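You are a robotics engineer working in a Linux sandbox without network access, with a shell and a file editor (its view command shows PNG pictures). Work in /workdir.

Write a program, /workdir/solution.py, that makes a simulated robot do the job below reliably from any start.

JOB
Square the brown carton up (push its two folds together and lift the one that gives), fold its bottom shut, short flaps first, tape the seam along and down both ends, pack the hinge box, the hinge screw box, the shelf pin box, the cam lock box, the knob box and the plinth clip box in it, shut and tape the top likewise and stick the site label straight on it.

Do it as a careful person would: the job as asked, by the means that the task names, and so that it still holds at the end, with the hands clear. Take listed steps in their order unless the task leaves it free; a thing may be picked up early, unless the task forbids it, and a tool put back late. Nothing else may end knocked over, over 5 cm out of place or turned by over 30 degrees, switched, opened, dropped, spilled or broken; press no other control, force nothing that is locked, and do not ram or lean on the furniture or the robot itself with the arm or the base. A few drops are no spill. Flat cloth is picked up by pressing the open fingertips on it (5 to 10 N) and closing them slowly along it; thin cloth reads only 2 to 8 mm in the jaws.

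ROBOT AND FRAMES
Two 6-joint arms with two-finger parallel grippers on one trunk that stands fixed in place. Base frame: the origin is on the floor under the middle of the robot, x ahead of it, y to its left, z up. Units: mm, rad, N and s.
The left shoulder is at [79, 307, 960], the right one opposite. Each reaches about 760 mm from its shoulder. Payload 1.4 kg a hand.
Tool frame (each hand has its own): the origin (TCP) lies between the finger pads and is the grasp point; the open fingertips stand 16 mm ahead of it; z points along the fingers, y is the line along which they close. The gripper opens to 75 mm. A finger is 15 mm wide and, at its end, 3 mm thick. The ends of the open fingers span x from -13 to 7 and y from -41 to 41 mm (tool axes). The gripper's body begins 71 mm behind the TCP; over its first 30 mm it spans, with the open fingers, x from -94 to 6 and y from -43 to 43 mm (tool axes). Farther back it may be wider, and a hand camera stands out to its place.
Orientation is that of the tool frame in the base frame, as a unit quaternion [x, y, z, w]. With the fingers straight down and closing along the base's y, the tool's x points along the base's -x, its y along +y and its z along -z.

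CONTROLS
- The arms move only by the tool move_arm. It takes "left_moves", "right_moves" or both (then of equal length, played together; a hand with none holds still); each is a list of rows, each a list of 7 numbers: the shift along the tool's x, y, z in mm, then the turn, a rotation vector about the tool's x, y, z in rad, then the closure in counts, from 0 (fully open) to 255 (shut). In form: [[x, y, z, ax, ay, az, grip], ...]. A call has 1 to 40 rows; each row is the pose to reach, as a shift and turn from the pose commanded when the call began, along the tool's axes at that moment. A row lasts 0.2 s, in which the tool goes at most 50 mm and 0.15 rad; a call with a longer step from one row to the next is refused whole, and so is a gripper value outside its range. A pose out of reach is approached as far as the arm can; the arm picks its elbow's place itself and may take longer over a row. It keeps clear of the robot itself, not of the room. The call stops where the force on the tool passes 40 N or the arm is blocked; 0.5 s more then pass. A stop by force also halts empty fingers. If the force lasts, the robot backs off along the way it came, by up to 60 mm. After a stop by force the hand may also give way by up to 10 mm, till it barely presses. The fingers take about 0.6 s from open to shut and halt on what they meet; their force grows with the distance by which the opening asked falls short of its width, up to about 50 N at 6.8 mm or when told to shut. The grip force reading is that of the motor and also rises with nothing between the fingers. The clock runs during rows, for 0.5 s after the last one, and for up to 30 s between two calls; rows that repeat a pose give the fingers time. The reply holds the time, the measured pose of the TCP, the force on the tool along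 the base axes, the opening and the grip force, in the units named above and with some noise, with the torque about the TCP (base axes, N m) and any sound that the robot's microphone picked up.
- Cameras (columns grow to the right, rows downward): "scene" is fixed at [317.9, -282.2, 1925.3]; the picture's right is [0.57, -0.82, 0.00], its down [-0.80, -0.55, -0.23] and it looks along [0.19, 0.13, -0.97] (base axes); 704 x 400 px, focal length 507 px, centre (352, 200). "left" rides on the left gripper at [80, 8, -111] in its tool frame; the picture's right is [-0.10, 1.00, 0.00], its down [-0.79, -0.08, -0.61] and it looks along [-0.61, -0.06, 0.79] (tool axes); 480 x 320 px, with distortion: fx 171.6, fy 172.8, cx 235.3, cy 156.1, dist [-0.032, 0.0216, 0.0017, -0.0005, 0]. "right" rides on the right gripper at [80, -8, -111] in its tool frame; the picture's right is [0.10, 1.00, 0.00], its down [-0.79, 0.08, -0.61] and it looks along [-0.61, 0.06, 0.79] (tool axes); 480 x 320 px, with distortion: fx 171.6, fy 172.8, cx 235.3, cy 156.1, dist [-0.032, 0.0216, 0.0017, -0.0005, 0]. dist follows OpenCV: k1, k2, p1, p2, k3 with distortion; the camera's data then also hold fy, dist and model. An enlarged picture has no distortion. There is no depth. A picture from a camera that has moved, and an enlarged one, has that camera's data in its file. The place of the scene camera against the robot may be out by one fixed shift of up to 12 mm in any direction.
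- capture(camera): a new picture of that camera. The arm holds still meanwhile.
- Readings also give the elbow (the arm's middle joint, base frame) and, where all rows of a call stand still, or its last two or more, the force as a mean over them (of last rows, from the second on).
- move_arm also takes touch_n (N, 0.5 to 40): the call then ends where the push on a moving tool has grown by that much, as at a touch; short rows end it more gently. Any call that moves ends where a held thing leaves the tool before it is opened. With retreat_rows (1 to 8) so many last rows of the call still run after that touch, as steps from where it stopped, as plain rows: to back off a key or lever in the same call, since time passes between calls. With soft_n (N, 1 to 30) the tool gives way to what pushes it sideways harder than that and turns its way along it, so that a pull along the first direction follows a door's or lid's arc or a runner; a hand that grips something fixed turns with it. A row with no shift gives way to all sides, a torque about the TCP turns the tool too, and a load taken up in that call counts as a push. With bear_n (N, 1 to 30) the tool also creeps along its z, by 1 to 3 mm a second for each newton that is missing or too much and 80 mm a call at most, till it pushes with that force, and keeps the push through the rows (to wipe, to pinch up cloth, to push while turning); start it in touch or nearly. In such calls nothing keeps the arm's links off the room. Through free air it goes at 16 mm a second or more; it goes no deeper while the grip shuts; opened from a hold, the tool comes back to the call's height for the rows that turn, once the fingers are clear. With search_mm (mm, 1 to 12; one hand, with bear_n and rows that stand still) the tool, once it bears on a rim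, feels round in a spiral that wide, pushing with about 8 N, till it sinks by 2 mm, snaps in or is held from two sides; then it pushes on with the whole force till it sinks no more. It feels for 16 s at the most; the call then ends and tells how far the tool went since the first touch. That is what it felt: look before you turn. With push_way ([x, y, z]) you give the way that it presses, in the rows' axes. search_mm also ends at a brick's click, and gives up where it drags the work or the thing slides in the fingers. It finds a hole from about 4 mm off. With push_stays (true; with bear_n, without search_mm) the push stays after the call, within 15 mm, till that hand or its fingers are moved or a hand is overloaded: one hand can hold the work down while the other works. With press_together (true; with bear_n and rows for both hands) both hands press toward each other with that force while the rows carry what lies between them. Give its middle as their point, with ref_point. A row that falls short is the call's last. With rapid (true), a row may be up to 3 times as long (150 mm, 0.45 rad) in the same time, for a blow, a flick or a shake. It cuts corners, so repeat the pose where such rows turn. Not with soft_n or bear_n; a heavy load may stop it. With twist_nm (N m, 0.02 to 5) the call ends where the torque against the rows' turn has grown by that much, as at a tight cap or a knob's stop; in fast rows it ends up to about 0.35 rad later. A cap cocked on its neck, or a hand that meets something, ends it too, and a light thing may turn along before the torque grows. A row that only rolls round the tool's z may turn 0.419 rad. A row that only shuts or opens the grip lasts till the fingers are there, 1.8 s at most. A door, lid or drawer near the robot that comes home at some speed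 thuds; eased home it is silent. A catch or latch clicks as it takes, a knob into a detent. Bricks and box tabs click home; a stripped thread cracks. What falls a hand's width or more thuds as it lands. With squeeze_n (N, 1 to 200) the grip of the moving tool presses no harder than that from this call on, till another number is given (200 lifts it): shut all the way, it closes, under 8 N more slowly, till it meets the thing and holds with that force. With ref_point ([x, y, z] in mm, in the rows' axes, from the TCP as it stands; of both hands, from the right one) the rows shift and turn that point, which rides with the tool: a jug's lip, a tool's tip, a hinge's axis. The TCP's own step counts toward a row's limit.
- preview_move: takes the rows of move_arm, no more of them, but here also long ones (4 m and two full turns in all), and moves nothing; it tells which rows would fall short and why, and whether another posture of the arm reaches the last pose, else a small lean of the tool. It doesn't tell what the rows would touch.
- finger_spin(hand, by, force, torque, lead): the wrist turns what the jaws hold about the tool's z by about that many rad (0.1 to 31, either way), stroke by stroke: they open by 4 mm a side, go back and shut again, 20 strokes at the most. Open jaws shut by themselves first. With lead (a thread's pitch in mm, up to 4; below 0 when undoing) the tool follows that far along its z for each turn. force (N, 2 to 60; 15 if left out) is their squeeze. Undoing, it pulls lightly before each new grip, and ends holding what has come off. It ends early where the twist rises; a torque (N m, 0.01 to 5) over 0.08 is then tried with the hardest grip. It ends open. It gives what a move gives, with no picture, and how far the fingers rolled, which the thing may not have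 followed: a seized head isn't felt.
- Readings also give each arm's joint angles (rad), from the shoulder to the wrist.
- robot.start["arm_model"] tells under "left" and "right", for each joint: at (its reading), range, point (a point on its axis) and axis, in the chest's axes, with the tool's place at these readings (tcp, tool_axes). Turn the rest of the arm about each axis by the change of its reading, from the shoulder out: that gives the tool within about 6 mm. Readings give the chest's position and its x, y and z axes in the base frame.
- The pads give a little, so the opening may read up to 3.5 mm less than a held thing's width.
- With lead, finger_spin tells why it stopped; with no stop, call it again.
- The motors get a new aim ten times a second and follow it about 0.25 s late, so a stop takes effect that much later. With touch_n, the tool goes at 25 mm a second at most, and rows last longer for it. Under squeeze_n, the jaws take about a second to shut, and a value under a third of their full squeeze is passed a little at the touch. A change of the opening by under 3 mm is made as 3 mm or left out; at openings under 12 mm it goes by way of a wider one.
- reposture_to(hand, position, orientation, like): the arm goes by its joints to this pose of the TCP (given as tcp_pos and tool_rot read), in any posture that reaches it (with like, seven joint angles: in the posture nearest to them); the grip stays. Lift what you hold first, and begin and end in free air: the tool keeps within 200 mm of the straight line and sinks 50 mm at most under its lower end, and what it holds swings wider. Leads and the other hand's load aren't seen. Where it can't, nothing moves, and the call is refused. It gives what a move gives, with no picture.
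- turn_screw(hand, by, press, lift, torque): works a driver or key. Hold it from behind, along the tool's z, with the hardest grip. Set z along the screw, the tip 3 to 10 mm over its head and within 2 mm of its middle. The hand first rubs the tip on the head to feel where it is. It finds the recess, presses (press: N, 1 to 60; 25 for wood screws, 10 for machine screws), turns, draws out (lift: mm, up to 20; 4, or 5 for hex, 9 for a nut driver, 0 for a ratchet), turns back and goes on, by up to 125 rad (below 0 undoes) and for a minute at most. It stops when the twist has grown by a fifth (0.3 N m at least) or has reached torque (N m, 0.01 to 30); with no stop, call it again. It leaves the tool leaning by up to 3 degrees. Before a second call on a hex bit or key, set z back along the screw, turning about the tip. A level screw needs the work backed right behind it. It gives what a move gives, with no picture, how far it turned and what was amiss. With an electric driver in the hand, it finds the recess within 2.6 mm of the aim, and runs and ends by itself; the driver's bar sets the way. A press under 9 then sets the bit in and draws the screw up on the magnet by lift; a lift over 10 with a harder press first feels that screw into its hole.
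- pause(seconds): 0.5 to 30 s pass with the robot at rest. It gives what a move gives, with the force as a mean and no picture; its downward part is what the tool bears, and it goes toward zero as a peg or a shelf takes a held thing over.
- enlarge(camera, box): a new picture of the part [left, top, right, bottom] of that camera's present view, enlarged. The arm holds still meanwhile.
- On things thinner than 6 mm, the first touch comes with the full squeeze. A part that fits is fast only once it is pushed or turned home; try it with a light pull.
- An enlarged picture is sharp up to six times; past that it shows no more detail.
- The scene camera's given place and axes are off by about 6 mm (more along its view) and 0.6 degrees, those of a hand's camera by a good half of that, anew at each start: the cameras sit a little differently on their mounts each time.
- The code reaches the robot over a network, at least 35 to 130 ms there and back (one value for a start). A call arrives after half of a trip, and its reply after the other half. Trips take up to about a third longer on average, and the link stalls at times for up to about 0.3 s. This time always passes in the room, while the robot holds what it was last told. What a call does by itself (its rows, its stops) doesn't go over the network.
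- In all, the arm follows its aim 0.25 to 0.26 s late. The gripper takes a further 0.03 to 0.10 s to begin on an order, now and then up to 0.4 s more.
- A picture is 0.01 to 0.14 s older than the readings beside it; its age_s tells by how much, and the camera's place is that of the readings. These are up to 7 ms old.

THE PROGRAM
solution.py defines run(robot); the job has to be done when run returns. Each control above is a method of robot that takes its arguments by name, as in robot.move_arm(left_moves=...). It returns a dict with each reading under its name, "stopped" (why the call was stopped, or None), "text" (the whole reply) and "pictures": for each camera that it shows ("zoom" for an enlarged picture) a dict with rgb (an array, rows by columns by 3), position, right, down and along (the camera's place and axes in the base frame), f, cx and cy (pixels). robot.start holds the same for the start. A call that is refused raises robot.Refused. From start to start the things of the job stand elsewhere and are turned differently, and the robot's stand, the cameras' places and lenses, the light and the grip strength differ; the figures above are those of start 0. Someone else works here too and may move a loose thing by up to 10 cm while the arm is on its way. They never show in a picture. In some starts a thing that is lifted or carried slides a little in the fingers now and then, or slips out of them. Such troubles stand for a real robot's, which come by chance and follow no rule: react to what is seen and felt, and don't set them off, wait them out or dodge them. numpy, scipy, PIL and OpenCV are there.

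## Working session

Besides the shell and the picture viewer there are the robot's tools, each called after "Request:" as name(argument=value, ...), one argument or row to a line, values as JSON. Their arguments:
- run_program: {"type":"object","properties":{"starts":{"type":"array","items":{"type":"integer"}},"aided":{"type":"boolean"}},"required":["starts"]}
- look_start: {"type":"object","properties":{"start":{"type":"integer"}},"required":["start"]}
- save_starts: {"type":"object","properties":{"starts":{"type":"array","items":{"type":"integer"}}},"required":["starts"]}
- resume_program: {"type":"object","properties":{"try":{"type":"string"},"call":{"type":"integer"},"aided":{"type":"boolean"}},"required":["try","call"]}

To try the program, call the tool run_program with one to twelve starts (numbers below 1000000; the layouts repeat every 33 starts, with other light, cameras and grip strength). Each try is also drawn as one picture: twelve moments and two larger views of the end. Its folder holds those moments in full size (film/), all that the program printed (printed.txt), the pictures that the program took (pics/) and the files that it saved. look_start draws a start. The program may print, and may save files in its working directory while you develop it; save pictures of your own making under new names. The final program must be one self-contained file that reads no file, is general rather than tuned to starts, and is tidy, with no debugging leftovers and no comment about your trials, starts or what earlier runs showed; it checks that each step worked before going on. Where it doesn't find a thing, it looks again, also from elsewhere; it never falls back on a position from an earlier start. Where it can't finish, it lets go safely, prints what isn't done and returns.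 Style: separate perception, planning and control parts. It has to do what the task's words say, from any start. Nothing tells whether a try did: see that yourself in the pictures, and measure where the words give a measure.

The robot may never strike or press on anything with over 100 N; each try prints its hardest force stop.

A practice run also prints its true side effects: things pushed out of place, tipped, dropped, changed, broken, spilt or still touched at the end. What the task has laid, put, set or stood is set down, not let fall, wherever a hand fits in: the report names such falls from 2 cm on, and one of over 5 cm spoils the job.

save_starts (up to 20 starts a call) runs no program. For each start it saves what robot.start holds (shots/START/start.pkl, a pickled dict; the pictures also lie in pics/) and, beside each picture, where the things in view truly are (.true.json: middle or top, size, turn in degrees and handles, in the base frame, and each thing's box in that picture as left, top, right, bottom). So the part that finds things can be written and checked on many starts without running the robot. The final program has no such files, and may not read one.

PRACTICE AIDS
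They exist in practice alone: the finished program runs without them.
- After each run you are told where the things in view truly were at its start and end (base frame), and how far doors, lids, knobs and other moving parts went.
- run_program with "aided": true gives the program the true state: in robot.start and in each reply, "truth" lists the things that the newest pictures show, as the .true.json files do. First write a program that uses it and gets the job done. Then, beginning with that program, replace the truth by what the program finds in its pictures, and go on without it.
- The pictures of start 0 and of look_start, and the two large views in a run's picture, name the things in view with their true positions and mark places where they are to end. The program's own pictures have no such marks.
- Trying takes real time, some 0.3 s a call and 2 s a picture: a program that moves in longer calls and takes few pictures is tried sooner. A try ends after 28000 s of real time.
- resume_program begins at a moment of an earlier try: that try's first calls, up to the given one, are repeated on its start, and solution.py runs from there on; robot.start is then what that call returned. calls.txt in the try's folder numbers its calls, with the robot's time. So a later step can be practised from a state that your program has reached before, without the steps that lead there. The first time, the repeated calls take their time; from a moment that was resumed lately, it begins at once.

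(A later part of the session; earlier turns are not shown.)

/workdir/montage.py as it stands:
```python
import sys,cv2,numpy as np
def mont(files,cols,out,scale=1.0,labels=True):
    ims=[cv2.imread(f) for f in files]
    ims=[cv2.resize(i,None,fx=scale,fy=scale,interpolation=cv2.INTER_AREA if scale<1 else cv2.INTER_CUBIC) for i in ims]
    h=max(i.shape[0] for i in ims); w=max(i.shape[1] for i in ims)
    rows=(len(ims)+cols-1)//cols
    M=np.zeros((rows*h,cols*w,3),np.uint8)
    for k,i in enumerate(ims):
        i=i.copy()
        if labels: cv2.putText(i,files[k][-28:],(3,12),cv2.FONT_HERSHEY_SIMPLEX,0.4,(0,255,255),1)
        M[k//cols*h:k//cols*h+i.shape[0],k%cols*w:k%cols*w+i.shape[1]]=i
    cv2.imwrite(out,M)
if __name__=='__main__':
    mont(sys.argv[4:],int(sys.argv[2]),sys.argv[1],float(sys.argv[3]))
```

```bash
cd /workdir; ls runs/081_start0 | grep -v -e '^saw_' -e '^peek_' -e '^cp_' ; tail -15 runs/081_start0/printed.txt | cut -c1-300; echo; cat dev/m_rig.py dev/n_lookout.py
```

```text
calls.txt
film
film.png
log.txt
pics
printed.txt
solution.py
Trying again, since the hands have no room to work on the tape gun.
Trying again, since the hands have no room to work on the tape gun.
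Trying again, since the hands have no room to work on the tape gun.
Trying again, since the hands have no room to work on the tape gun.
Trying again, since the hands have no room to work on the tape gun.
Trying again, since the hands have no room to work on the tape gun.
Trying again, since the hands have no room to work on the tape gun.
Trying again, since the hands have no room to work on the tape gun.
Trying again, since the hands have no room to work on the tape gun.
Trying again, since the hands have no room to work on the tape gun.
Trying again, since the hands have no room to work on the tape gun.
Trying again, since the hands have no room to work on the tape gun.
Trying again, since the hands have no room to work on the tape gun.
Trying again, since the hands have no room to work on the tape gun.
Stopped, since the hands have no room to work on the tape gun. Not done: tape the bottom, turn the carton over, pack the boxes, fold the top, tape the top, put the tape gun back, stick the label on, smooth the label down, take the hands away.



# ======================================================================================
# Control: the robot's calls in terms of real poses in the base frame
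# ======================================================================================

class Hand:
    """What one hand was told and what it reads."""

    def __init__(self, side):
        self.side, self.arm = side, Arm(side)
        self.read = self.told = self.aim = self.gap = None
        self.opening, self.in_step = OPEN, False
        self.set_free()

    def set_free(self):
        self.thing, self.grasp, self.load, self.busy = None, None, Load(), False

    def take(self, thing, grasp):
        self.thing, self.grasp, self.load, self.busy = thing, grasp, thing.load(grasp.grasp().inv()), True

    def lose_aim(self, read):
        self.told, self.aim, self.in_step = read, self.arm.real(read), False

    def holds(self, thing):
        return abs(self.gap - thing.width) < 9

    def place_of_load(self, height):
        """The place at this height straight under what the hand carries."""
        pose = self.at @ self.grasp.grasp().inv()
        return Pose.flat(*pose.p[:2], height, pose.yaw)

    @property
    def at(self):
        return self.arm.real(self.read)

    def push(self, part=TIP):
        """The force that a part of the hand exerts, judged by how far the soft arm is held off its aim."""
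        return self.arm.push(self.read, self.told, part, self.load)

    def shape(self):
        """Balls that cover the hand and its load, in the tool frame."""
        return np.vstack([hand_balls(self.gap), self.load.balls])

    def balls(self):
        return arm_balls(self.arm, self.arm.joints(self.read) + self.arm.offsets, self.shape())


class Rig:
    """Turns paths of the hands into the robot's calls."""

    ROW_TIME = 0.2

    def __init__(self, robot):
        self.robot, self.heard = robot, []
        self.hands = {side: Hand(side) for side in SIDES}
        self.left, self.right = self.hands.values()
        self.note(robot.start)
        for hand in self.hands.values():
            hand.told = hand.aim = hand.read

    def note(self, reply):
        for side, hand in self.hands.items():
            hand.read = Pose(reply[side + "_tcp_pos"], Rotation.from_quat(reply[side + "_tool_rot"]).as_matrix())
            hand.gap = reply[side + "_finger_gap"]
        for sounds in re.findall("heard: (.*)", reply["text"]):
            self.heard += sounds.split(", ")
        return reply

    def move(self, speed=200.0, spin=0.6, settle=0, left=None, right=None, **options):
        """Go through waypoints, each a step, a pose or an opening."""
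        paths = {hand: self._waypoints(hand, path)
                 for hand, path in ((self.left, left), (self.right, right)) if path is not None}
        rows = self._rows(paths, speed, spin)
        for hand in rows:
            rows[hand] += rows[hand][-1:] * settle
            allowed = min(-0.03, hand.arm.room(hand.aim) - 0.01)
            if any(hand.arm.room(pose) < max(allowed, -0.5) for pose, _ in rows[hand]):
                raise Trouble(f"the {hand.side} hand cannot reach that far")
        while any(rows.values()):
            count = min(self._rows_in_one_call(hand, rows[hand]) for hand in rows)
            done = self._play({hand: rows[hand][:count] for hand in rows}, options)
            rows = {hand: rows[hand][done:] for hand in rows}

    @staticmethod
    def _waypoints(hand, path):
        points = [(hand.aim, hand.opening)]
        for goal in path if isinstance(path, list) else [path]:
            aim, opening = points[-1]
            if isinstance(goal, (Pose, Step)):
                step = Step(goal) if isinstance(goal, Pose) else goal
                aim, goal = hand.arm.aim(step, hand.load), step.opening
            points.append((aim, opening if goal is None else goal))
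        return points

    def _rows(self, paths, speed, spin):
        """Cut the hands' paths into rows of equal time, keeping the hands in step."""
        count = max(map(len, paths.values()))
        paths = {hand: path + path[-1:] * (count - len(path)) for hand, path in paths.items()}
        times = [0.0]
        for k in range(1, count):
            gaps = np.array([path[k - 1][0].gap(path[k][0]) for path in paths.values()])
            needed = (gaps / (speed, spin)).max() / self.ROW_TIME
            times.append(times[-1] + (needed if needed > 1e-6 else 1.0))
        rows = {hand: [] for hand in paths}
        for place in np.interp(np.linspace(0, times[-1], math.ceil(times[-1]) + 1)[1:], times, range(count)):
            k = max(1, math.ceil(place - 1e-9))
            for hand, path in paths.items():
                rows[hand].append((path[k - 1][0].toward(path[k][0], place - k + 1), path[k][1]))
        return rows

    @staticmethod
    def _rows_in_one_call(hand, rows):
        for count, (pose, _) in enumerate(rows[:40]):
            if hand.aim.gap(pose)[1] > 2.0:
                return count
        return min(40, len(rows))

    def _play(self, rows, options):
        """One call; returns the number of rows that it did."""
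        told = {hand: [hand.arm.reading(pose) for pose, _ in steps] for hand, steps in rows.items()}
        moves = {}
        for hand, steps in rows.items():
            shifts = [hand.told.inv() @ pose for pose in told[hand]]
            moves[hand.side + "_moves"] = [[*shift.p.tolist(), *rotvec(shift.R).tolist(), self._closure(opening)]
                                           for shift, (_, opening) in zip(shifts, steps)]
        resting = {hand: hand.read for hand in self.hands.values() if hand not in rows}
        try:
            reply = self.note(self.robot.move_arm(**moves, **options))
        except self.robot.Refused as refusal:
            raise Trouble(f"a move was refused: {refusal}") from refusal
        news = " ".join(line for line in reply["text"].split("\n") if re.search("^stopped in|out of reach", line))
        last_row = re.search(r"row (\d+)", news)
        done = min(int(last_row[1]) if last_row else math.inf, *map(len, rows.values()))
        for hand, steps in rows.items():
            (hand.aim, hand.opening), hand.told = steps[done - 1], told[hand][done - 1]
        if reply["stopped"] or news:
            named = [self.hands[side] for side in re.findall("(left|right) hand", news)] or rows
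            for hand in rows if reply["stopped"] else named:
                hand.lose_aim(hand.read)
            if reply["stopped"]:
                self._press_on(resting)
            if "left the tool" not in news or any(hand.load.weight for hand in named):
                raise Trouble(news or reply["stopped"])
        return done

    def _press_on(self, resting):
        """A stop also makes the robot aim a resting hand at where it stood; one that was pressing has to go on."""
        for hand, read in resting.items():
            aim = hand.aim
            hand.lose_aim(read)
            if hand.busy and not hand.thing:
                self.move(100, **{hand.side: aim})

    @staticmethod
    def _closure(opening):
        return round(255 * (1 - min(max(opening / OPEN, 0), 1)))

    def travel(self, hand, step, blocks, speed=220.0):
        """Go through free air to a step, round the blocks and the other arm."""
        opening = hand.opening if step.opening is None else step.opening
        shape = hand.shape() if opening == hand.opening else np.vstack([hand.shape(), hand_balls(opening)])
        obstacles = Obstacles(blocks, self.hands[other(hand.side)].balls())
        way = plan_way(hand.arm, hand.at, step.pose, shape, obstacles, 25.0)
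        if way is None:
            raise Trouble(f"there is no free way for the {hand.side} hand")
        self.move(speed, **{hand.side: [Step(pose, opening) for pose in way]})
        self.get_in_step(hand)

    def stop_pushing(self, hands):
        if hands:
            with contextlib.suppress(Trouble):
                self.move(**{hand.side: hand.at for hand in hands})

    def let_go(self, hand):
        """Open the fingers if they hold something, and back off along them."""
        hand.set_free()
        opening = min(hand.gap + 20, OPEN) if hand.gap > hand.opening + 0.3 else hand.opening
        ways = [hand.at.stepped(-EZ * back).moved(EZ * up) for back, up in ((55, 15), (55, 0), (25, 0), (0, 25))]
        with contextlib.suppress(Trouble):
            way = next((way for way in ways if hand.arm.room(way) > 0.02), hand.at)
            self.move(100, **{hand.side: [opening, opening, way]})

    def get_in_step(self, hand):
        """After a stop the robot's own aim is only roughly known; a move by the joints sets it anew."""
        if not hand.in_step:
            with contextlib.suppress(self.robot.Refused):
                self.note(self.robot.reposture_to(hand=hand.side, position=hand.told.p.tolist(),
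                                                  orientation=Rotation.from_matrix(hand.told.R).as_quat().tolist()))
                hand.in_step = True


# ======================================================================================
# Control: looking
# ======================================================================================

class Lookout:
    """Takes the pictures and keeps the world up to date with them."""

    ASIDE = {"left": (75, -15, 115, 65, 0, 0), "right": (-100, -15, 115, 65, 0, 0)}
    SURVEY_POSTURES = {
        "left": ((-5, 10, 100, 10, -45, 105), (-60, 0, 145, 15, 50, 100), (-10, -10, 90, 75, 0, 15),
                 (-30, 10, 70, 80, -20, -15), (-35, -10, 100, 55, -20, -55), (-50, 10, 105, 15, 5, -100),
                 (-15, 10, 130, -15, -50, -95), (20, 0, 120, 80, -50, -105)),
        "right": ((-70, 10, 115, 55, 60, 95), (-25, -10, 145, 65, 65, 85), (-5, 10, 135, -30, 70, 100),
                  (55, -10, 130, 20, -15, 65), (15, 10, 100, 45, 0, -10), (75, -5, 145, 75, -65, -55),
                  (55, 10, 90, 70, -20, -105), (-5, -5, 125, -15, 60, -85))}
    ANY_YAW, SLIGHT_YAW = np.arange(0, 180, 15) * DEG, np.arange(-48, 49, 8) * DEG

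    def __init__(self, rig, world):
        self.rig, self.world, self.drift, self.whites = rig, world, Pose(), {}
        self.wide = {camera: View(picture, camera) for camera, picture in rig.robot.start["pictures"].items()}
        self.seats = {side: hand.read.inv() @ self.wide[side].told for side, hand in rig.hands.items()}

    def whole(self, camera):
        """The camera's whole view as it is placed now, without a new picture."""
        wide = self.wide[camera]
        wide.pose = self.rig.hands[camera].at @ self.seats[camera] if camera in SIDES else self.drift @ wide.told
        return wide

    def view(self, camera, points=None):
        """A new picture of the part of a camera's view that holds these points."""
        wide, hand = self.whole(camera), self.rig.hands.get(camera)
        box = (0, 0, *wide.size) if points is None else wide.box_round(points)
        reply = self.rig.robot.enlarge(camera=camera, box=[int(value) for value in box])
        view = View(reply["pictures"]["zoom"], camera, hand and hand.read)
        view.pose = hand.arm.camera(hand.read, view.told)[0] if hand else self.drift @ view.told
        view.white = self.whites.get(camera, view.white)
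        for each in self.rig.hands.values():
            parts = arm_parts(each.arm, each.arm.joints(each.read) + each.arm.offsets, each.at, each.gap)
            if each is hand:
                view.hide(parts[:3], 2)
            else:
                view.hide(parts, 6)
                view.hide([placed(each.at, each.load.balls)], 2)
        return view

    def region(self, centre, half, height):
        return cuboid((-half[0], -half[1], 0), (*half, height)) + centre

    def step_aside(self, hand):
        self.rig.travel(hand, Step(hand.arm.chain(vec(*self.ASIDE[hand.side]) * DEG)[1]), self.world.blocks())

    def shows(self, camera, point):
        wide = self.whole(camera)
        return (wide.pose.inv() @ point)[2] > 60 and np.all(np.abs(wide.project(point) / wide.size - 0.5) < 0.5)

    def views_of(self, thing, corners, reach):
        """New pictures round a thing's corners from each camera that has them in view and doesn't carry it."""
        points = cuboid(corners.min(0) - (reach, reach, 0), corners.max(0) + (reach, reach, 0))
        carriers = [side for side, hand in self.rig.hands.items() if hand.thing and hand.thing.name == thing.name]
        views = [self.view(camera, points) for camera in self.wide
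                 if camera not in carriers and self.shows(camera, points.mean(0))]
        on_table = thing.loose and thing is not self.world.carton
        return [self.screened(view, points.mean(0)) for view in views] if on_table else views

    def screened(self, view, point):
        """The view, with those of the carton's panels marked that stand before a point."""
        for screen in self.world.carton.screens(view.pose.p, point):
            fill_hull(view.hidden, view.project(screen))
        return view

    def find(self, thing):
        """Locate a thing anew: where it was, then farther round, then with the hands looking from elsewhere.

        If it may also be in other states, the one that matches best is taken. A surprise needs a better match.
        """
        for stage, needed in enumerate(((0.6, 0.72), (thing.enough, 0.72), (thing.enough, 0.6), (thing.enough,) * 2)):
            states = [state.supposed() for state in (thing, *thing.other_states)]
            corners = np.vstack([state.corners() for state in states])
            for hand in self.rig.hands.values():
                if stage > 1 and not hand.busy:
                    self.watch(hand, corners.mean(0), distance=110 + 90 * stage)
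            reach, turns = (140, thing.turns) if stage else (25, vec(0, -6, 6) * DEG)
            views = self.views_of(thing, corners, reach + 5)
            fits = {state: fit for state in states
                    if views and (fit := state.locate(views, state.place.p, (reach, reach), state.place.yaw + turns))}
            best = max(fits, key=lambda state: fits[state].agreement + 0.03 * (state is states[0]), default=None)
            surprise = best is not states[0] or thing.place.gap(best.place)[0] > 30
            if best and fits[best].agreement > needed[int(surprise)] and fits[best].spread[:2].max() < thing.vaguest:
                vars(thing).update(vars(best), other_states=())
                return
        raise Trouble(f"the {thing.name} is not to be seen")

    def hold_on_gun(self, grasp):
        """The right hand's grasp of the gun: this one, unless the gun is seen to have slid in the fingers."""
        tool = self.rig.right.at
        views = self.view("right"), self.view("scene", tool @ grasp.inv() @ cuboid((-200, -70, -20), (-60, 30, 80)))
        if SAVE: open(f'held_{self.rig.robot.n:04d}.pkl', 'wb').write(dumps((views, tool, grasp)))  # dev
        held = Gun.held(views, tool, grasp)
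        return held if math.dist(held.inv() @ Gun.ROLLER, grasp.inv() @ Gun.ROLLER) > 7 else grasp

    def watch(self, hand, point, taken=np.zeros((0, 4)), **given):
        """Take a hand to where its camera sees a point, clear of the balls that are taken; False if there is no room."""
        glance, blocks = Glance(Pose(point), side=hand.side, camera=self.seats[hand.side], **given), self.world.blocks()
        taken = np.vstack([taken, self.rig.hands[other(hand.side)].balls()]) + (0, 0, 0, 35)
        glance = glance.suited({hand.side: hand.arm}, Obstacles(blocks, taken))
        if glance.ease > 0.2:
            self.rig.travel(hand, Step(glance.outline()[0].pose), blocks)
        return glance.ease > 0.2

    def give_way(self, hand, point, taken):
        """Take an idle hand out of the room that the other arm needs, if possible to where it sees a point."""
        if Obstacles(self.world.STAND[1:2], taken).gaps(hand.balls()).min() < 35 and not self.watch(hand, point, taken):
            self.step_aside(hand)

    def boxes_moved(self):
        """Look from above whether the loose boxes are still where they were, and find those that are not."""
        boxes = self.world.loose_boxes()
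        view = boxes and self.view("scene", np.vstack([box.corners() + shift for box in boxes for shift in (-20, 20)]))
        missing = {box: box.place for box in boxes if box.missing_from(self.screened(view, box.place.p))}
        for box in missing:
            self.find(box)
        return any(box.place.gap(place)[0] > 8 for box, place in missing.items())

    def searches(self):
        """For each thing, the middle and half size of the part of the table to search, and its yaws."""
        world, z = self.world, self.world.height
        searches = {box: (vec(480, 140, z), (290, 300), self.ANY_YAW) for box in world.boxes}
        searches[world.carton] = (vec(460, -280, z), (200, 220), self.SLIGHT_YAW)
        searches[world.gun] = (vec(500, -610, z), (220, 200), self.SLIGHT_YAW)
        searches[world.label] = (vec(620, 60, z), (180, 220), self.SLIGHT_YAW)
        searches[world.card] = (vec(700, -220, z), (250, 250), self.SLIGHT_YAW / 2)
        return searches

    def survey(self):
        """Look at the table from above and from both hands, calibrate, and locate everything."""
        rig, world = self.rig, self.world
        for hand in (rig.right, rig.left):
            self.step_aside(hand)
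        self.whites["scene"] = table_colour([self.view("scene")], world.height)
        overviews = [self.view("scene", self.region((x, y, world.height), half, 60))
                     for x, y, half in ((480, 140, (270, 270)), (480, -400, (280, 370)), (740, -220, (260, 400)))]
        close = {side: self.tour(hand) for side, hand in rig.hands.items()}
        self.make_out(overviews + close["left"] + close["right"])
        for hand in rig.hands.values():
            hand.aim = hand.arm.real(hand.told)
        world.surveyed = True

    def tour(self, hand):
        """Pictures of the table from a hand in a round of postures."""
        views = []
        for posture in self.SURVEY_POSTURES[hand.side]:
            self.rig.travel(hand, Step(hand.arm.chain(vec(*posture) * DEG)[1]), self.world.blocks())
            self.rig.note(self.rig.robot.pause(seconds=0.5))
            views.append(self.view(hand.side))
        self.step_aside(hand)
        self.whites[hand.side] = table_colour(views, self.world.height)
        for view in views:
            view.white = self.whites[hand.side]
        return views

    def make_out(self, views):
        """Calibrate on the plainest things, find the others, and calibrate again on all of them."""
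        world, searches = self.world, self.searches()
        arms = {side: hand.arm for side, hand in self.rig.hands.items()}
        *bright_boxes, dark_box = sorted(world.boxes, key=lambda box: isinstance(box, DarkBox))
        plainest = [thing for thing in (world.carton, *bright_boxes) if thing.spot(views, *searches[thing])]
        first = Calibration(arms, views, plainest)
        first.solve((75, 20))
        world.height = first.height
        for thing in (world.carton, world.gun, world.label, *world.boxes):
            if thing is dark_box:
                dark_box.lookalikes = [world.label.place @ cuboid(*Label.FEEDER)]
            if not thing.spot(views, *self.searches()[thing]):
                raise Trouble(f"the {thing.name} is nowhere to be seen")
        final = Calibration(arms, views, [world.carton, world.gun, world.label, *world.boxes], first)
        if min(final.solve((25,)).values()) < 5:
            raise Trouble("the cameras do not agree on what lies on the table")
        self.drift, world.height = final.drift, final.height
        world.card.spot(views, *self.searches()[world.card])
        world.edge = table_edge(views, world.height, world.things())
```

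```bash
cd /workdir; cat runs/081_start12/log.txt | cut -c1-200 | grep -v "saw carton" | head -150
```

```text
== checkpoint 01 call 63 t103 -> square
plan Slide(70 20 -40) 1.00 Slide(60 10 -40) 1.00
    truth: carton 548,-193,742 yaw -84.0 tilt 0, bw 178, lw 2
plan GunCarry(65 0) 1.00
[78]  saw tape gun by sr [0.45, 0.81] at 602,-558/-11 moved 0,0/1.4
[81] lifted | r tip 549,-569,773 lag -22,8,-32 push 0,0,1 g21.8
[86]  saw tape gun by sr [0.46, 0.78] at 605,-587/-14 moved 3,2/0.6
plan Slide(60 20 -40) 1.00 Slide(70 10 -40) 1.00
    truth: carton 551,-216,742 yaw -84.0 tilt 0, bw 178, lw 2
plan Fork(56) 1.00 Anchor(55 22) 0.97
   flat 403.93 [ -27.3 -277.7    8.8] [-21.7 126.1   1.4]
   span 15.22
   !! 112 stopped in row 18 (left hand): the force on the tool passed its limit at 40 N (the readings are from after the stop)
TROUBLE 112 stopped in row 18 (left hand): the force on the tool passed its limit at 40 N (the readings are from after the stop); the commanded pose is now the measured one
    truth: carton 563,-296,744 yaw -85.0 tilt 1, bw 114, lw 66
plan Fork(64) 1.00 Anchor(55 22) 0.97
    truth: carton 524,-266,742 yaw -88.0 tilt 0, bw 89, lw 91, rw 91
== checkpoint 02 call 137 t239 -> stand_up
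plan StandUp(35 65 90) 0.99
    truth: carton 381,-318,876 yaw -69.0 tilt 90, bw 92, lw 88
== checkpoint 03 call 149 t262 -> park_gun
plan GunCarry(65 0) 1.00
[152]  saw tape gun by sr [0.43, 0.77] at 606,-587/-14 moved 0,0/-0.0
[155] lifted | r tip 551,-593,770 lag -22,10,-35 push 0,0,1 g21.8
[160]  saw tape gun by sr [0.45, 0.78] at 440,-580/46 moved 0,0/1.3
== checkpoint 04 call 161 t278 -> straighten
== checkpoint 05 call 162 t279 -> bend_short_flaps
plan RightFlap(61) 0.92 LeftFlap(35 -85) 1.00
plan Straddle(66) 1.00
[171] right flap | l tip 433,-178,895 lag -1,8,-7 push 1,-3,-1 g0.0 | r tip 478,-339,905 lag 16,-4,20 push 0,1,-6 g49.6
    truth: carton 377,-324,877 yaw -73.0 tilt 90, bw 92, lw 88, rbf 113
[173] braced | l tip 435,-181,900 lag 1,5,-3 push 1,-2,-1 g0.0 | r tip 502,-399,882 lag 8,0,15 push -1,0,-4 g52.5
    truth: carton 381,-328,876 yaw -72.0 tilt 90, bw 92, lw 88, rbf 130, rw 88
[176] left flap | l tip 452,-246,892 lag 18,-30,63 push 0,0,-6 g0.0 | r tip 501,-402,877 lag 4,3,10 push 0,0,-3 g51.8
    truth: carton 380,-329,876 yaw -72.0 tilt 90, bw 92, lbf 124, lw 88, rbf 133, rw 88
   !! 179 stopped in row 8 (right hand): the held thing left the tool
[179] squeezed | r tip 501,-404,874 lag 0,0,0 push 0,0,0 g16.3
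    truth: carton 375,-316,882 yaw -72.0 tilt 90, bw 92, lbf 69, lw 88, rbf 168, rw 88
    truth: carton 378,-328,876 yaw -71.0 tilt 90, bw 92, lbf 68, lw 88
== checkpoint 06 call 185 t322 -> tuck_left_flap
plan Straddle(80) 1.00
[193] straddle | r tip 421,-194,882 lag 7,-6,13 push -1,1,-5 g65.6
    truth: carton 378,-328,876 yaw -71.0 tilt 90, bw 92, lbf 135, lw 88
[195] squeezed | r tip 418,-193,878 lag 0,-1,-3 push 0,0,1 g17.6
    truth: carton 375,-324,876 yaw -71.0 tilt 90, bw 92, lbf 163, lw 88
    truth: carton 372,-315,876 yaw -73.0 tilt 90, bw 92, lbf 85, lw 88, rbf 91
== checkpoint 07 call 201 t343 -> crease_far_flap
plan FarFlap(12) 1.00
[210] 80 | l tip 458,-208,935 lag 19,-28,121 push 1,-1,-9 g2.9
    truth: carton 372,-314,877 yaw -73.0 tilt 90, bbf 80, bw 92, lbf 89, lw 88, rbf 91
    truth: carton 373,-316,876 yaw -73.0 tilt 90, bbf 41, bw 92, lbf 84, lw 88
== checkpoint 08 call 217 t368 -> straighten
plan EndDrag(12) 1.00
    truth: carton 379,-313,876 yaw -70.0 tilt 90, bbf 41, bw 92, lbf 84, lw 88
== checkpoint 09 call 230 t380 -> seal
plan Clasp(72 90 -68) 1.00 NearFlap(1) 1.00
    truth: carton 380,-313,876 yaw -69.0 tilt 90, bbf 38, bw 91, fbf 74, ftf 2, lbf 89, lw 89
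[244] clasp | l tip 416,-206,939 lag 16,-18,90 push -1,1,-8 g3.5 | r tip 500,-346,955 lag 18,3,37 push 0,1,-10 g74.6
    truth: carton 379,-313,876 yaw -69.0 tilt 90, bbf 50, bw 91, fbf 78, lbf 89, lw 89, rbf 91
[247] flat | l tip 400,-163,943 lag 0,-4,-6 push -2,5,1 g20.5 | r tip 476,-331,940 lag 27,24,73 push 1,0,-24 g45.4
    truth: carton 367,-294,876 yaw -68.0 tilt 90, bbf 75, btf 2, bw 92, fbf 84, lbf 90, lw 88
[253] pressed | l tip 453,-205,931 lag 80,-79,176 push 3,-7,-20 g41.9
   press [14.5 59.5 -4.3]
    truth: carton 407,-318,876 yaw -84.0 tilt 90, bbf 42, bw 88, fbf 74, lbf 89, lw 92, rbf 91
plan GunHold(105) 1.00
[258]  saw tape gun by srl [0.47, 0.76] at 440,-581/46 moved 0,-1/-0.5
[261] lifted | r tip 426,-624,823 lag -8,-4,-23 push 0,0,1 g21.8
plan Stroke() 1.00
TROUBLE 271 the carton is not where it was
    truth: carton 407,-318,876 yaw -84.0 tilt 90, bbf 41, fbf 74, lbf 89, lw 92, rbf 91
[280]  saw tape gun by srl [0.35, 0.54] at 442,-583/48 moved 2,-2/2.2
[283]  saw tape gun by srl [0.34, 0.53] at 442,-582/48 moved 3,-2/2.0
[286]  saw tape gun by srl [0.35, 0.57] at 442,-582/48 moved 0,0/0.0
[289]  saw tape gun by srl [0.34, 0.54] at 442,-582/48 moved 0,0/0.1
plan GunHold(105) 0.95
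[293]  saw tape gun by srl [0.36, 0.62] at 442,-582/47 moved -1,0/-0.6
[296] lifted | r tip 428,-626,825 lag -9,-5,-22 push 0,0,0 g21.8
plan Stroke() 1.00
   held [ 0.4 -1.8 -0.1] 1.49 0.94 roller [0.3 1.8 4.9]
   roller (-132, -45, 82) arms 201 204 2,1,2 trim 0,0,0 push [-0.1  5.  -0. ]
   roller (-132, -45, 82) arms 201 204 2,0,2 trim -1,0,-1 push [-0.2  5.1  0. ]
   roller (-132, -33, 82) arms 201 204 1,1,-3 trim -2,0,-2 push [-1.7  5.2  1.7]
   roller (-132, -20, 82) arms 205 204 1,0,-1 trim -3,0,0 push [-1.7  5.2  1.6]
   roller (-132, -8, 82) arms 206 204 0,0,-2 trim -3,0,1 push [-1.6  5.2  1.7]
TROUBLE 310 the tape did not stick
    truth: carton 407,-319,876 yaw -84.0 tilt 90, bbf 41, bw 88, fbf 74, lbf 89, lw 92
[319]  saw tape gun by srl [0.35, 0.56] at 441,-581/48 moved -1,1/1.1
[322]  saw tape gun by srl [0.33, 0.53] at 441,-581/48 moved 0,0/0.9
[325]  saw tape gun by srl [0.35, 0.58] at 441,-581/48 moved 0,0/0.1
[328]  saw tape gun by srl [0.34, 0.58] at 441,-581/48 moved 0,0/0.2
plan GunHold(105) 0.93
[332]  saw tape gun by srl [0.36, 0.62] at 441,-581/48 moved 0,1/0.1
[335] lifted | r tip 428,-625,823 lag -9,-6,-23 push 0,0,1 g21.8
plan Stroke() 1.00
   held [ 1.8 -1.1 -0. ] 1.55 0.96 roller [1.7 1.1 5.4]
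   roller (-132, -45, 82) arms 202 204 2,1,2 trim 0,0,0 push [-0.1  5.  -0.1]
   roller (-132, -45, 82) arms 201 204 3,0,2 trim -1,0,-1 push [-0.2  5.  -0.1]
   roller (-132, -33, 82) arms 202 204 1,0,-3 trim -3,0,-2 push [-1.5  5.1  1.5]
   roller (-132, -20, 82) arms 206 204 0,0,-1 trim -3,0,-1 push [-1.3  5.1  1.3]
   roller (-132, -8, 82) arms 206 204 -1,0,-1 trim -3,0,0 push [-1.2  5.2  1.3]
TROUBLE 349 the tape did not stick
    truth: carton 407,-320,876 yaw -85.0 tilt 90, bbf 41, bw 88, fbf 74, lbf 89, lw 92
[358]  saw tape gun by srl [0.36, 0.6] at 443,-581/49 moved 1,-1/0.9
[361]  saw tape gun by srl [0.35, 0.6] at 443,-581/50 moved 0,0/0.3
[364]  saw tape gun by srl [0.33, 0.53] at 443,-581/49 moved 0,0/-0.1
plan GunHold(105) 0.81
[368]  saw tape gun by srl [0.36, 0.59] at 444,-581/50 moved 0,0/0.3
[371]  saw tape gun by srl [0.34, 0.55] at 444,-581/49 moved 0,0/0.1
[374] lifted | r tip 433,-624,824 lag -7,-4,-23 push 0,0,1 g21.8
plan Stroke() 1.00
   held [ 0.2 -0.4 -1. ] 1.35 0.98 roller [-0.1  0.4  5.2]
   roller (-132, -45, 82) arms 202 204 3,1,3 trim 0,0,0 push [-0.   5.  -0.2]
   roller (-132, -45, 82) arms 201 204 3,0,2 trim -2,0,-1 push [-0.3  5.1 -0. ]
   roller (-132, -33, 82) arms 202 204 1,0,-3 trim -3,0,-3 push [-1.7  5.2  1.6]
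   roller (-132, -20, 82) arms 206 204 0,0,-2 trim -4,0,-1 push [-1.6  5.2  1.7]
   roller (-132, -8, 82) arms 207 204 0,0,-2 trim -4,0,0 push [-1.7  5.2  1.8]
TROUBLE 388 the tape did not stick
    truth: carton 407,-321,876 yaw -85.0 tilt 90, bbf 41, bw 88, fbf 74, lbf 89, lw 92
[397]  saw tape gun by srl [0.35, 0.56] at 443,-582/51 moved -1,-1/1.5
[400]  saw tape gun by srl [0.34, 0.53] at 443,-582/51 moved 0,-1/1.7
[403]  saw tape gun by srl [0.36, 0.56] at 443,-582/51 moved -1,0/-0.1
[406]  saw tape gun by srl [0.35, 0.54] at 443,-582/51 moved 0,0/-0.1
plan GunHold(105) 0.60
[410]  saw tape gun by srl [0.36, 0.55] at 443,-582/51 moved 0,0/0.1
[413]  saw tape gun by srl [0.35, 0.55] at 443,-582/51 moved 0,0/-0.2
[416] lifted | r tip 433,-625,824 lag -7,-5,-22 push 0,0,0 g21.8
plan Stroke() 1.00
   held [ 0.1 -1.  -0. ] 1.04 0.98 roller [0.  1.  3.4]
   roller (-132, -45, 82) arms 202 204 3,1,4 trim 0,0,0 push [ 0.7  4.9 -0.9]
   roller (-132, -45, 82) arms 201 204 3,0,3 trim -1,0,-2 push [ 0.5  5.  -0.9]
   roller (-132, -33, 82) arms 202 204 1,0,-4 trim -3,0,-4 push [-1.2  5.1  1.2]
   roller (-132, -20, 82) arms 206 204 1,0,-1 trim -3,0,-2 push [-1.   5.2  1. ]
   roller (-132, -8, 82) arms 206 204 -1,0,-1 trim -3,0,-1 push [-0.6  5.1  0.7]
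TROUBLE 430 the tape did not stick
    truth: carton 407,-321,876 yaw -85.0 tilt 90, bbf 41, bw 88, fbf 74, lbf 89, lw 92
[439]  saw tape gun by srl [0.35, 0.57] at 443,-583/52 moved 0,-1/1.1
[442]  saw tape gun by srl [0.34, 0.55] at 443,-583/52 moved 0,-1/1.4
TROUBLE 442 the tape did not stick
    truth: carton 406,-321,876 yaw -85.0 tilt 90, bbf 41, bw 88, fbf 74, lbf 89, lw 92
plan Clasp(78 90 -68) 0.94 NearFlap(1) 1.00
    truth: carton 403,-326,876 yaw -85.0 tilt 90, bbf 41, bw 89, fbf 77, ftf 2, lbf 89, lw 91
[462] clasp | l tip 469,-229,937 lag 12,-10,79 push -1,0,-8 g3.8 | r tip 510,-386,947 lag 17,1,29 push -1,0,-8 g74.9
    truth: carton 402,-326,876 yaw -85.0 tilt 90, bbf 59, bw 89, fbf 82, lbf 89, lw 91, rbf 90
[465] flat | l tip 466,-179,944 lag 1,1,-5 push 0,0,1 g19.8 | r tip 499,-378,932 lag 35,11,65 push -1,0,-20 g44.8
    truth: carton 396,-318,876 yaw -83.0 tilt 90, bbf 82, bw 90, fbf 90, ftf 2, lbf 90, lw 90
[471] pressed | l tip 481,-260,925 lag 64,-84,183 push 0,-1,-18 g39.7
   press [ -6.2  50.4 -10.2]
    truth: carton 396,-318,876 yaw -83.0 tilt 90, bbf 90, bw 90, fbf 90, lbf 90, lw 90, rbf 90, rw 90
plan GunHold(105) 0.44
```

```bash
cd /workdir; sed -n '/checkpoint 09/,/plan GunHold/p' runs/081_start12/log.txt | cut -c1-200; ls runs/081_start12 | grep peek_ | tr '\n' ' '; sed -n '/^class NearFlap/,/^class Stroke/p' dev/g_moves.py
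```

```text
== checkpoint 09 call 230 t380 -> seal
plan Clasp(72 90 -68) 1.00 NearFlap(1) 1.00
[235]  saw carton by sr [0.32, 0.82] at 472,-286/21 moved 0,-1/-0.1 spread 89 flaps 81,94,0,40
[242]  saw carton by srl [0.36, 0.79] at 471,-283/20 moved 0,3/-0.4 spread 90 flaps 81,94,72,36
    truth: carton 380,-313,876 yaw -69.0 tilt 90, bbf 38, bw 91, fbf 74, ftf 2, lbf 89, lw 89
[244] clasp | l tip 416,-206,939 lag 16,-18,90 push -1,1,-8 g3.5 | r tip 500,-346,955 lag 18,3,37 push 0,1,-10 g74.6
    truth: carton 379,-313,876 yaw -69.0 tilt 90, bbf 50, bw 91, fbf 78, lbf 89, lw 89, rbf 91
[247] flat | l tip 400,-163,943 lag 0,-4,-6 push -2,5,1 g20.5 | r tip 476,-331,940 lag 27,24,73 push 1,0,-24 g45.4
[250]  saw carton by srl [0.38, 0.7] at 459,-264/22 moved -12,18/1.4 spread 89 flaps 90,90,90,81
[250]  saw carton by srl [0.35, 0.6] at 458,-263/21 moved -13,19/1.3 spread 89 flaps 90,90,45,80
[250]  saw carton by srl [0.34, 0.67] at 458,-264/22 moved -13,19/1.5 spread 89 flaps 90,90,89,47
[250]  saw carton by srl [0.34, 0.55] at 458,-263/22 moved -13,20/1.4 spread 89 flaps 90,90,45,44
    truth: carton 367,-294,876 yaw -68.0 tilt 90, bbf 75, btf 2, bw 92, fbf 84, lbf 90, lw 88
[253] pressed | l tip 453,-205,931 lag 80,-79,176 push 3,-7,-20 g41.9
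   press [14.5 59.5 -4.3]
    truth: carton 407,-318,876 yaw -84.0 tilt 90, bbf 42, bw 88, fbf 74, lbf 89, lw 92, rbf 91
plan GunHold(105) 1.00
peek_0113.jpg peek_0172.jpg peek_0174.jpg peek_0177.jpg peek_0180.jpg peek_0194.jpg peek_0196.jpg peek_0211.jpg peek_0245.jpg peek_0254.jpg peek_0272.jpg peek_0311.jpg peek_0350.jpg peek_0389.jpg peek_0431.jpg peek_0443.jpg peek_0463.jpg peek_0472.jpg peek_0501.jpg peek_0516.jpg peek_0545.jpg peek_0560.jpg peek_0589.jpg class NearFlap(FarFlap):
    """The same for the near flap, with the hand level so that its heel passes the creased far flap."""

    choices = dict(pitch=(1, 5))
    inward, end, grip = 1, 72, vec(0, 107, 66)


class Clasp(Manoeuvre):
    """The open right hand comes down on the long flaps, one fingertip on each."""

    choices = dict(pitch=(90, 84, 78, 72), roll=(90, -90), along=(-68, -80))
    slant = 1 / 6

    def at(self, up, force=0.0, opening=OPEN):
        pose = facing((min(up, 48) * self.slant, self.along, up + 2), 0, self.pitch - up / 10, self.roll, part=TIP)
        return self.step(pose, opening, -EZ * force)

    def outline(self):
        return [self.at(100), self.at(48), self.at(0, 19, 45)]


class Press(Manoeuvre):
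    """The left hand presses both long flaps shut, so near their middle that the gun can't tilt the carton."""

    side = "left"

    def at(self, up, force=0.0):
        return self.step(facing((0, 46, up + 2), -75, 20, part=TIP_CORNER), 40, -EZ * force, TIP_CORNER)

    def outline(self):
        return [self.at(40), self.at(0), self.at(0, 18)]


class Steady(Manoeuvre):
    """Astride the far edge of the shut flaps, the open left hand holds the carton still."""

    side, choices = "left", dict(heading=(-112, -105, -118, -98), pitch=(8, 13, 20, 27))
    CORNER = vec(7, -OPEN / 2, 16)

    def at(self, up, force=0.0):
        pose = facing((64 + min(up, 11), 93, up + 2), self.heading, self.pitch, -60, part=self.CORNER)
        return self.step(pose, OPEN, -EZ * force, self.CORNER)

    def entry(self):
        press = Press(self.frame)
        return [press.at(0, 5), press.at(25), self.step(facing((60, 100, 52), -85, 15, part=TIP_CORNER), OPEN),
                self.at(60), self.at(10), self.at(0), self.at(0, 18)]

    def outline(self):
        return [self.at(0, 18)]

    def reaches(self):
        return [self.at(60)]


class Stroke(Manoeuvre):
```

```bash
cd /workdir; sed -n '/^class Manoeuvre/,/^class StandUp/p' dev/g_moves.py; sed -n 100,116p runs/081_start12/calls.txt | cut -c1-200
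```

```text
class Manoeuvre:
    """The steps of one hand in a frame. Its choices, each listed best first, are made to suit the room."""

    side, choices = "right", {}

    def __init__(self, frame, **given):
        self.frame, self.ease = frame, 0.0
        vars(self).update(given)

    def varied(self, **changes):
        return type(self)(**{**vars(self), **changes})

    def step(self, pose, opening, force=NO_FORCE, part=TIP):
        return Step(self.frame @ pose, opening, self.frame.R @ force, part)

    def load(self):
        return Load()

    def outline(self):
        """Enough of its steps to judge the room that it needs; the first is where it begins."""
        raise NotImplementedError

    def reaches(self):
        """More steps that have to be within reach."""
        return []

    def balls(self, arm):
        """Balls that cover the arm all through its outline."""
        return np.vstack([arm_balls(arm, arm.joints(step.pose), np.vstack([hand_balls(step.opening), self.load().balls]))
                          for step in self.outline()])

    def suited(self, arms, obstacles):
        """The same manoeuvre with its open choices made and its ease rated."""
        free = {name: values for name, values in self.choices.items() if name not in vars(self)}

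        def variant(ranks):
            return self.varied(**{name: free[name][rank] for name, rank in zip(free, ranks)})

        def ease_of(ranks):
            trial = variant(ranks)
            arm = arms[trial.side]
            return min([ease(arm, trial.outline(), obstacles, trial.load()),
                        *(arm.room(step.pose) / (12 * DEG) for step in trial.reaches())])

        options = itertools.product(*(range(len(values)) for values in free.values()))
        best, found = choose(options, ease_of, lambda ranks: 0.06 * sum(ranks))
        return variant(best).varied(ease=found)


class Glance(Manoeuvre):
    """A hand's camera looks at the origin of the frame from that hand's side of the table."""

    choices = dict(distance=(400, 480, 320, 560), slope=(40, 28, 52, 18), bearing=(65, 45, 85, 25, 105), roll=(90, 0, 180))

    def outline(self):
        bearing = -self.bearing if self.side == "left" else self.bearing
        camera = facing((0, 0, 0), bearing, self.slope, self.roll).stepped((0, 0, -self.distance))
        return [self.step(camera @ self.camera.inv(), OPEN)]


class Slide(Manoeuvre):
    """A fingertip on the flat carton that takes it to a goal, together with one of the other hand."""

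    choices = dict(pitch=(80, 70, 60), lean=(10, 20), along=(0, -40))

    def at(self, share, up, down=0.0, drag=0.0):
        sign = 1 if self.side == "left" else -1
        frame = self.frame.toward(self.goal, share)
        pose = facing((self.along, 160 * sign, 10 + up), 0, self.pitch, 0, -self.lean * sign, TIP_CORNER)
        way = self.goal @ pose.p - self.frame @ pose.p
        return Step(frame @ pose, SHUT, way * drag / (1 + np.linalg.norm(way)) - EZ * down, TIP_CORNER)

    def outline(self):
        return [self.at(0, 50), self.at(0, 0), self.at(0.5, 0), self.at(1, 0), self.at(1, 50)]


class Anchor(Manoeuvre):
    """The shut left hand on the table beside the left fold; later it shifts the carton and leans clear of it."""

    side, choices = "left", dict(pitch=(85, 75, 65, 55), lean=(22, 32, 42))

    def at(self, out, up, push=0.0, down=0.0, shifted=0.0, clear=0.0):
        clear = max(clear, np.interp(self.spread, (70, 100), (0, 1)))
        point = (self.along, 125 + out - self.shift * shifted, up)
        pose = facing(point, 0, self.pitch, 0, -self.lean - (45 - self.lean) * clear, TIP_CORNER)
        return self.step(pose, SHUT, vec(0, -push, -down), TIP_CORNER)

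    def landing(self):
        return [self.at(5, 10), self.at(4, 4), self.at(0, 3), self.at(0, 0, down=8)]

    def shifting(self):
        return [self.at(0, 0, 2, 2), self.at(-2, 12, 3), self.at(-2, 12, 3, 0, 0.8, 0.3), self.at(-2, 12, 3, 0, 1, 1),
                self.at(0, 0, 2, 5, 1, 1)]

    def leaving(self):
        return [self.at(out, up, shifted=1, clear=1) for out, up in ((0, 0), (8, 20), (60, 75), (150, 130))]

    def outline(self):
        return [self.at(10, 50), self.at(5, 8), self.at(0, 8, shifted=1, clear=1), *self.leaving()[1:]]

    def reaches(self):
        return self.landing() + self.shifting()


class Fork(Manoeuvre):
    """The open right hand on the right fold: one pad pushes it, and the other finger keeps the top wall down."""

    choices = dict(pitch=(88, 80, 72, 64, 56))
    LEAN = 14.0
    PAD_END = vec(7, -OPEN / 2, 16)
    drop = FULL_DROP = OPEN * sin(LEAN)

    @staticmethod
    def force(spread):
        """Sideways and upward: the push toward the other fold that bends the walls at this angle."""
        torque = np.interp(spread, (30, 45), (560, 450))
        return vec(240 + 170 * cos(spread), -170 * sin(spread)) * torque / (170 * 240 * sin(spread))

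    def at(self, y, z, push=0.0, lift=0.0):
        pose = facing((self.along - 7, y, z), 0, self.pitch, 0, self.LEAN, self.PAD_END)
        return self.step(pose, OPEN, vec(0, push, lift), self.PAD_END)

    def on(self, spread, effort=1.0, shifted=0.0, off=0.0, down=0.0):
        push, lift = self.force(spread) * effort
        y = -123 - 170 * cos(spread) + self.drop * min(sin(self.LEAN), cos(spread) / sin(spread)) - self.shift * shifted
        return self.at(y - min(off, 15), 6 + 170 * sin(spread) - self.drop + off, push, lift - down)

    def seated(self, tool, spread):
        """The same manoeuvre for a fingertip that has come to sit this far below the fold."""
        height = (self.frame.inv() @ tool @ self.PAD_END)[2]
        return self.varied(drop=np.clip(6 + 170 * sin(spread) - height, 0, self.FULL_DROP))

    def entry(self):
        if self.spread < Carton.STILL_FLAT / DEG:
            return [self.at(-306, 60), self.at(-306, 8)]
        return [self.on(self.spread, 0, off=off) for off in (50, 8)]

    def outline(self):
        return [*self.entry(), self.on(max(self.spread, 45)), self.on(75), self.on(75, shifted=1),
                self.on(145, shifted=1), self.on(85, 0, 1, 50)]


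class StandUp(Manoeuvre):
100 173.7 s enlarge
101 173.8 s enlarge
102 173.9 s enlarge
103 174.5 s enlarge
104 177.4 s move_arm
105 179.3 s move_arm
106 181.3 s move_arm
107 182.9 s move_arm
108 184.7 s move_arm
109 188.1 s move_arm
110 190.5 s move_arm
111 192.9 s move_arm
112 197.0 s move_arm
113 197.1 s enlarge
114 197.9 s move_arm
115 199.7 s move_arm
116 201.6 s move_arm
```

```bash
cd /workdir; python3 montage.py /tmp/m.png 3 0.8 runs/081_start12/peek_0113.jpg runs/081_start12/peek_0245.jpg runs/081_start12/peek_0254.jpg; ls runs/081_start12/pics | sed -n '1,400p' | grep -E '^(24[0-9]|25[0-9])' | tr '\n' ' '; grep -h -A1 -E '^\[[0-9]+\] (clasp|flat|pressed)' runs/08[01]_*/log.txt runs/079_*/log.txt | grep -v -e '^--' -e 'saw carton' | grep -v -e truth | cut -c1-170 | grep -v press | head -90
```

```text
244_zoom.json 244_zoom.png 247_zoom.json 247_zoom.png 248_zoom.json 248_zoom.png 249_zoom.json 249_zoom.png 253_zoom.json 253_zoom.png 254_zoom.json 254_zoom.png 255_zoom.json 255_zoom.png [185] clasp | l tip 413,-225,938 lag 17,-20,96 push -1,1,-9 g3.5 | r tip 501,-366,955 lag 14,3,35 push 1,0,-10 g74.9
[188] flat | l tip 394,-179,945 lag 0,0,-3 push 0,1,0 g20.3 | r tip 488,-364,933 lag 26,12,63 push 1,0,-21 g45.9
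[246] flat | l tip 421,-218,985 lag 2,-1,-2 push -1,2,1 g60.5 | r tip 484,-333,934 lag 24,9,61 push 2,1,-21 g45.3
[294] flat | l tip 401,-200,984 lag 2,-2,-3 push -2,3,1 g60.6 | r tip 454,-329,934 lag 28,8,56 push 2,1,-22 g44.6
[341] flat | l tip 386,-184,986 lag 2,-1,0 push -1,2,1 g39.7 | r tip 443,-325,932 lag 22,8,50 push 1,0,-21 g45.4
[208] clasp | l tip 391,-204,942 lag 16,-19,93 push 0,0,-9 g3.0 | r tip 478,-344,952 lag 14,4,30 push 0,0,-9 g74.5
[211] flat | l tip 376,-159,946 lag 1,-1,-2 push -1,2,0 g20.0 | r tip 469,-346,932 lag 30,9,57 push 0,0,-20 g56.2
[546] clasp | l tip 439,-208,858 lag 21,-23,89 push 0,1,-9 g3.2 | r tip 533,-339,865 lag 15,4,28 push 0,0,-8 g75.0
[549] flat | l tip 421,-162,861 lag -1,-1,-4 push 0,1,0 g20.0 | r tip 523,-342,844 lag 29,8,59 push 0,0,-18 g45.0
[182] clasp | l tip 391,-230,940 lag 17,-21,100 push -1,1,-9 g3.1 | r tip 484,-367,954 lag 15,3,33 push 1,1,-10 g74.7
[185] flat | l tip 373,-184,945 lag 1,0,-3 push 0,0,0 g20.1 | r tip 470,-362,932 lag 24,15,59 push 2,0,-20 g53.3
[498] clasp | l tip 398,-235,860 lag 21,-26,102 push 0,1,-9 g3.1 | r tip 493,-367,865 lag 11,2,25 push 0,0,-8 g74.7
[501] flat | l tip 379,-190,860 lag 0,-1,-4 push -1,2,1 g20.1 | r tip 486,-371,843 lag 19,5,50 push 1,1,-18 g50.5
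[244] clasp | l tip 416,-206,939 lag 16,-18,90 push -1,1,-8 g3.5 | r tip 500,-346,955 lag 18,3,37 push 0,1,-10 g74.6
[247] flat | l tip 400,-163,943 lag 0,-4,-6 push -2,5,1 g20.5 | r tip 476,-331,940 lag 27,24,73 push 1,0,-24 g45.4
[462] clasp | l tip 469,-229,937 lag 12,-10,79 push -1,0,-8 g3.8 | r tip 510,-386,947 lag 17,1,29 push -1,0,-8 g74.9
[465] flat | l tip 466,-179,944 lag 1,1,-5 push 0,0,1 g19.8 | r tip 499,-378,932 lag 35,11,65 push -1,0,-20 g44.8
[207] clasp | l tip 395,-211,940 lag 17,-20,96 push -1,1,-9 g3.1 | r tip 485,-349,948 lag 13,3,27 push 0,0,-9 g74.5
[210] flat | l tip 376,-166,946 lag 0,-1,-2 push -1,2,0 g20.0 | r tip 476,-352,928 lag 29,7,55 push 0,1,-19 g47.5
[195] clasp | l tip 393,-215,939 lag 15,-22,97 push 0,2,-9 g3.2 | r tip 485,-350,949 lag 13,3,29 push 0,0,-9 g74.8
[198] flat | l tip 378,-168,945 lag 1,0,-2 push -1,1,0 g20.0 | r tip 475,-350,930 lag 28,10,58 push 0,0,-20 g48.2
[543] clasp | l tip 407,-249,859 lag 19,-26,100 push 0,0,-9 g3.0 | r tip 501,-383,865 lag 14,1,27 push 0,0,-8 g74.8
[546] flat | l tip 390,-204,858 lag -1,-1,-5 push 0,2,0 g20.0 | r tip 495,-387,844 lag 31,3,55 push 0,0,-18 g52.8
[562] flat | l tip 373,-155,872 lag 1,-2,-2 push -1,3,1 g20.0 | r tip 485,-386,843 lag 22,3,53 push 0,1,-18 g47.6
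[196] clasp | l tip 402,-209,938 lag 17,-21,98 push -1,2,-9 g3.1 | r tip 496,-342,951 lag 14,4,33 push 0,0,-10 g74.5
[199] flat | l tip 384,-164,942 lag 1,-1,-4 push -1,2,0 g19.9 | r tip 485,-341,930 lag 28,14,61 push 0,0,-21 g48.3
[539] clasp | l tip 396,-240,858 lag 21,-27,99 push -1,2,-9 g2.9 | r tip 489,-373,861 lag 9,1,24 push 0,0,-8 g74.5
[542] flat | l tip 377,-194,857 lag 0,-2,-5 push -1,2,1 g19.9 | r tip 482,-377,842 lag 18,2,51 push 0,0,-19 g45.8
[196] clasp | l tip 397,-209,938 lag 19,-19,95 push -1,1,-9 g3.1 | r tip 491,-345,953 lag 14,4,32 push 1,0,-10 g74.9
[199] flat | l tip 377,-166,946 lag 1,-1,-2 push -1,2,0 g20.3 | r tip 477,-343,933 lag 25,15,60 push 1,-1,-21 g49.9
[514] clasp | l tip 389,-217,859 lag 22,-25,93 push -1,1,-9 g3.1 | r tip 482,-348,867 lag 10,2,26 push 0,0,-9 g74.5
[517] flat | l tip 367,-173,860 lag 0,-1,-5 push 0,2,1 g19.9 | r tip 476,-352,845 lag 19,4,49 push 0,0,-19 g49.5
[195] clasp | l tip 408,-236,937 lag 13,-24,98 push -1,3,-8 g3.4 | r tip 485,-344,954 lag 13,4,32 push 1,0,-10 g74.9
[198] flat | l tip 390,-190,938 lag -3,-2,-11 push -1,3,1 g20.2 | r tip 473,-340,934 lag 24,14,60 push 2,0,-21 g45.1
[193] clasp | l tip 399,-236,941 lag 15,-23,102 push -1,3,-8 g3.1 | r tip 478,-342,953 lag 12,3,32 push 2,1,-10 g75.0
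[196] flat | l tip 382,-190,943 lag 0,-1,-6 push -1,3,1 g20.1 | r tip 470,-343,932 lag 26,9,57 push 2,1,-20 g46.2
[183] clasp | l tip 390,-228,940 lag 10,-23,97 push 1,1,-9 g2.9 | r tip 471,-336,950 lag 12,3,27 push 1,1,-9 g74.9
[186] flat | l tip 378,-180,939 lag -2,-1,-10 push 0,2,1 g19.9 | r tip 462,-341,930 lag 26,6,54 push 1,1,-19 g45.6
[535] clasp | l tip 395,-245,857 lag 13,-29,96 push 1,1,-9 g2.9 | r tip 480,-346,863 lag 9,1,21 push 0,0,-7 g74.9
[538] flat | l tip 383,-196,854 lag -1,1,-12 push 0,0,1 g19.9 | r tip 476,-348,841 lag 19,5,46 push 0,0,-16 g45.6
[193] clasp | l tip 402,-217,940 lag 19,-18,99 push 0,-2,-9 g3.0 | r tip 458,-334,944 lag -3,-3,24 push 3,2,-10 g74.9
[196] flat | l tip 381,-175,941 lag 0,-1,-6 push -1,2,1 g19.8 | r tip 454,-336,933 lag 16,3,59 push 4,2,-24 g67.0
[220] clasp | l tip 408,-212,939 lag 16,-20,100 push 0,-1,-9 g3.0 | r tip 491,-318,949 lag 13,4,30 push 1,0,-9 g74.9
[223] flat | l tip 387,-167,941 lag -2,1,-6 push 0,-1,0 g19.8 | r tip 485,-321,928 lag 29,9,57 push 2,0,-20 g52.5
[574] clasp | l tip 388,-242,856 lag 15,-26,96 push 1,-1,-9 g3.0 | r tip 475,-346,864 lag 12,3,23 push 0,0,-8 g74.9
[577] flat | l tip 372,-197,854 lag -3,1,-10 push 0,1,1 g19.8 | r tip 469,-350,840 lag 21,4,43 push 1,0,-17 g52.1
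[195] clasp | l tip 405,-217,938 lag 23,-18,98 push -1,0,-9 g2.9 | r tip 458,-336,946 lag -2,-4,27 push 3,2,-11 g74.8
[198] flat | l tip 381,-177,941 lag 0,-2,-5 push -1,3,1 g19.9 | r tip 450,-338,934 lag 13,2,61 push 2,3,-25 g68.2
[222] clasp | l tip 408,-216,938 lag 18,-21,99 push -1,2,-9 g2.9 | r tip 486,-321,950 lag 12,4,31 push 1,1,-10 g74.8
[225] flat | l tip 387,-171,940 lag -1,-1,-6 push -1,2,1 g19.9 | r tip 475,-319,930 lag 24,13,60 push 1,0,-21 g49.1
[216] clasp | l tip 399,-218,937 lag 15,-21,97 push 0,1,-9 g3.0 | r tip 478,-323,948 lag 13,4,29 push 1,0,-10 g74.5
[219] flat | l tip 382,-172,939 lag 0,0,-8 push -1,1,1 g20.0 | r tip 471,-323,929 lag 29,12,57 push 2,0,-21 g56.4
[645] clasp | l tip 385,-247,857 lag 20,-28,100 push -1,3,-8 g3.0 | r tip 464,-352,864 lag 13,3,23 push 0,0,-9 g75.1
[648] flat | l tip 371,-199,854 lag 3,1,-10 push -1,2,1 g20.0 | r tip 458,-355,840 lag 21,5,43 push 1,0,-18 g48.9
```

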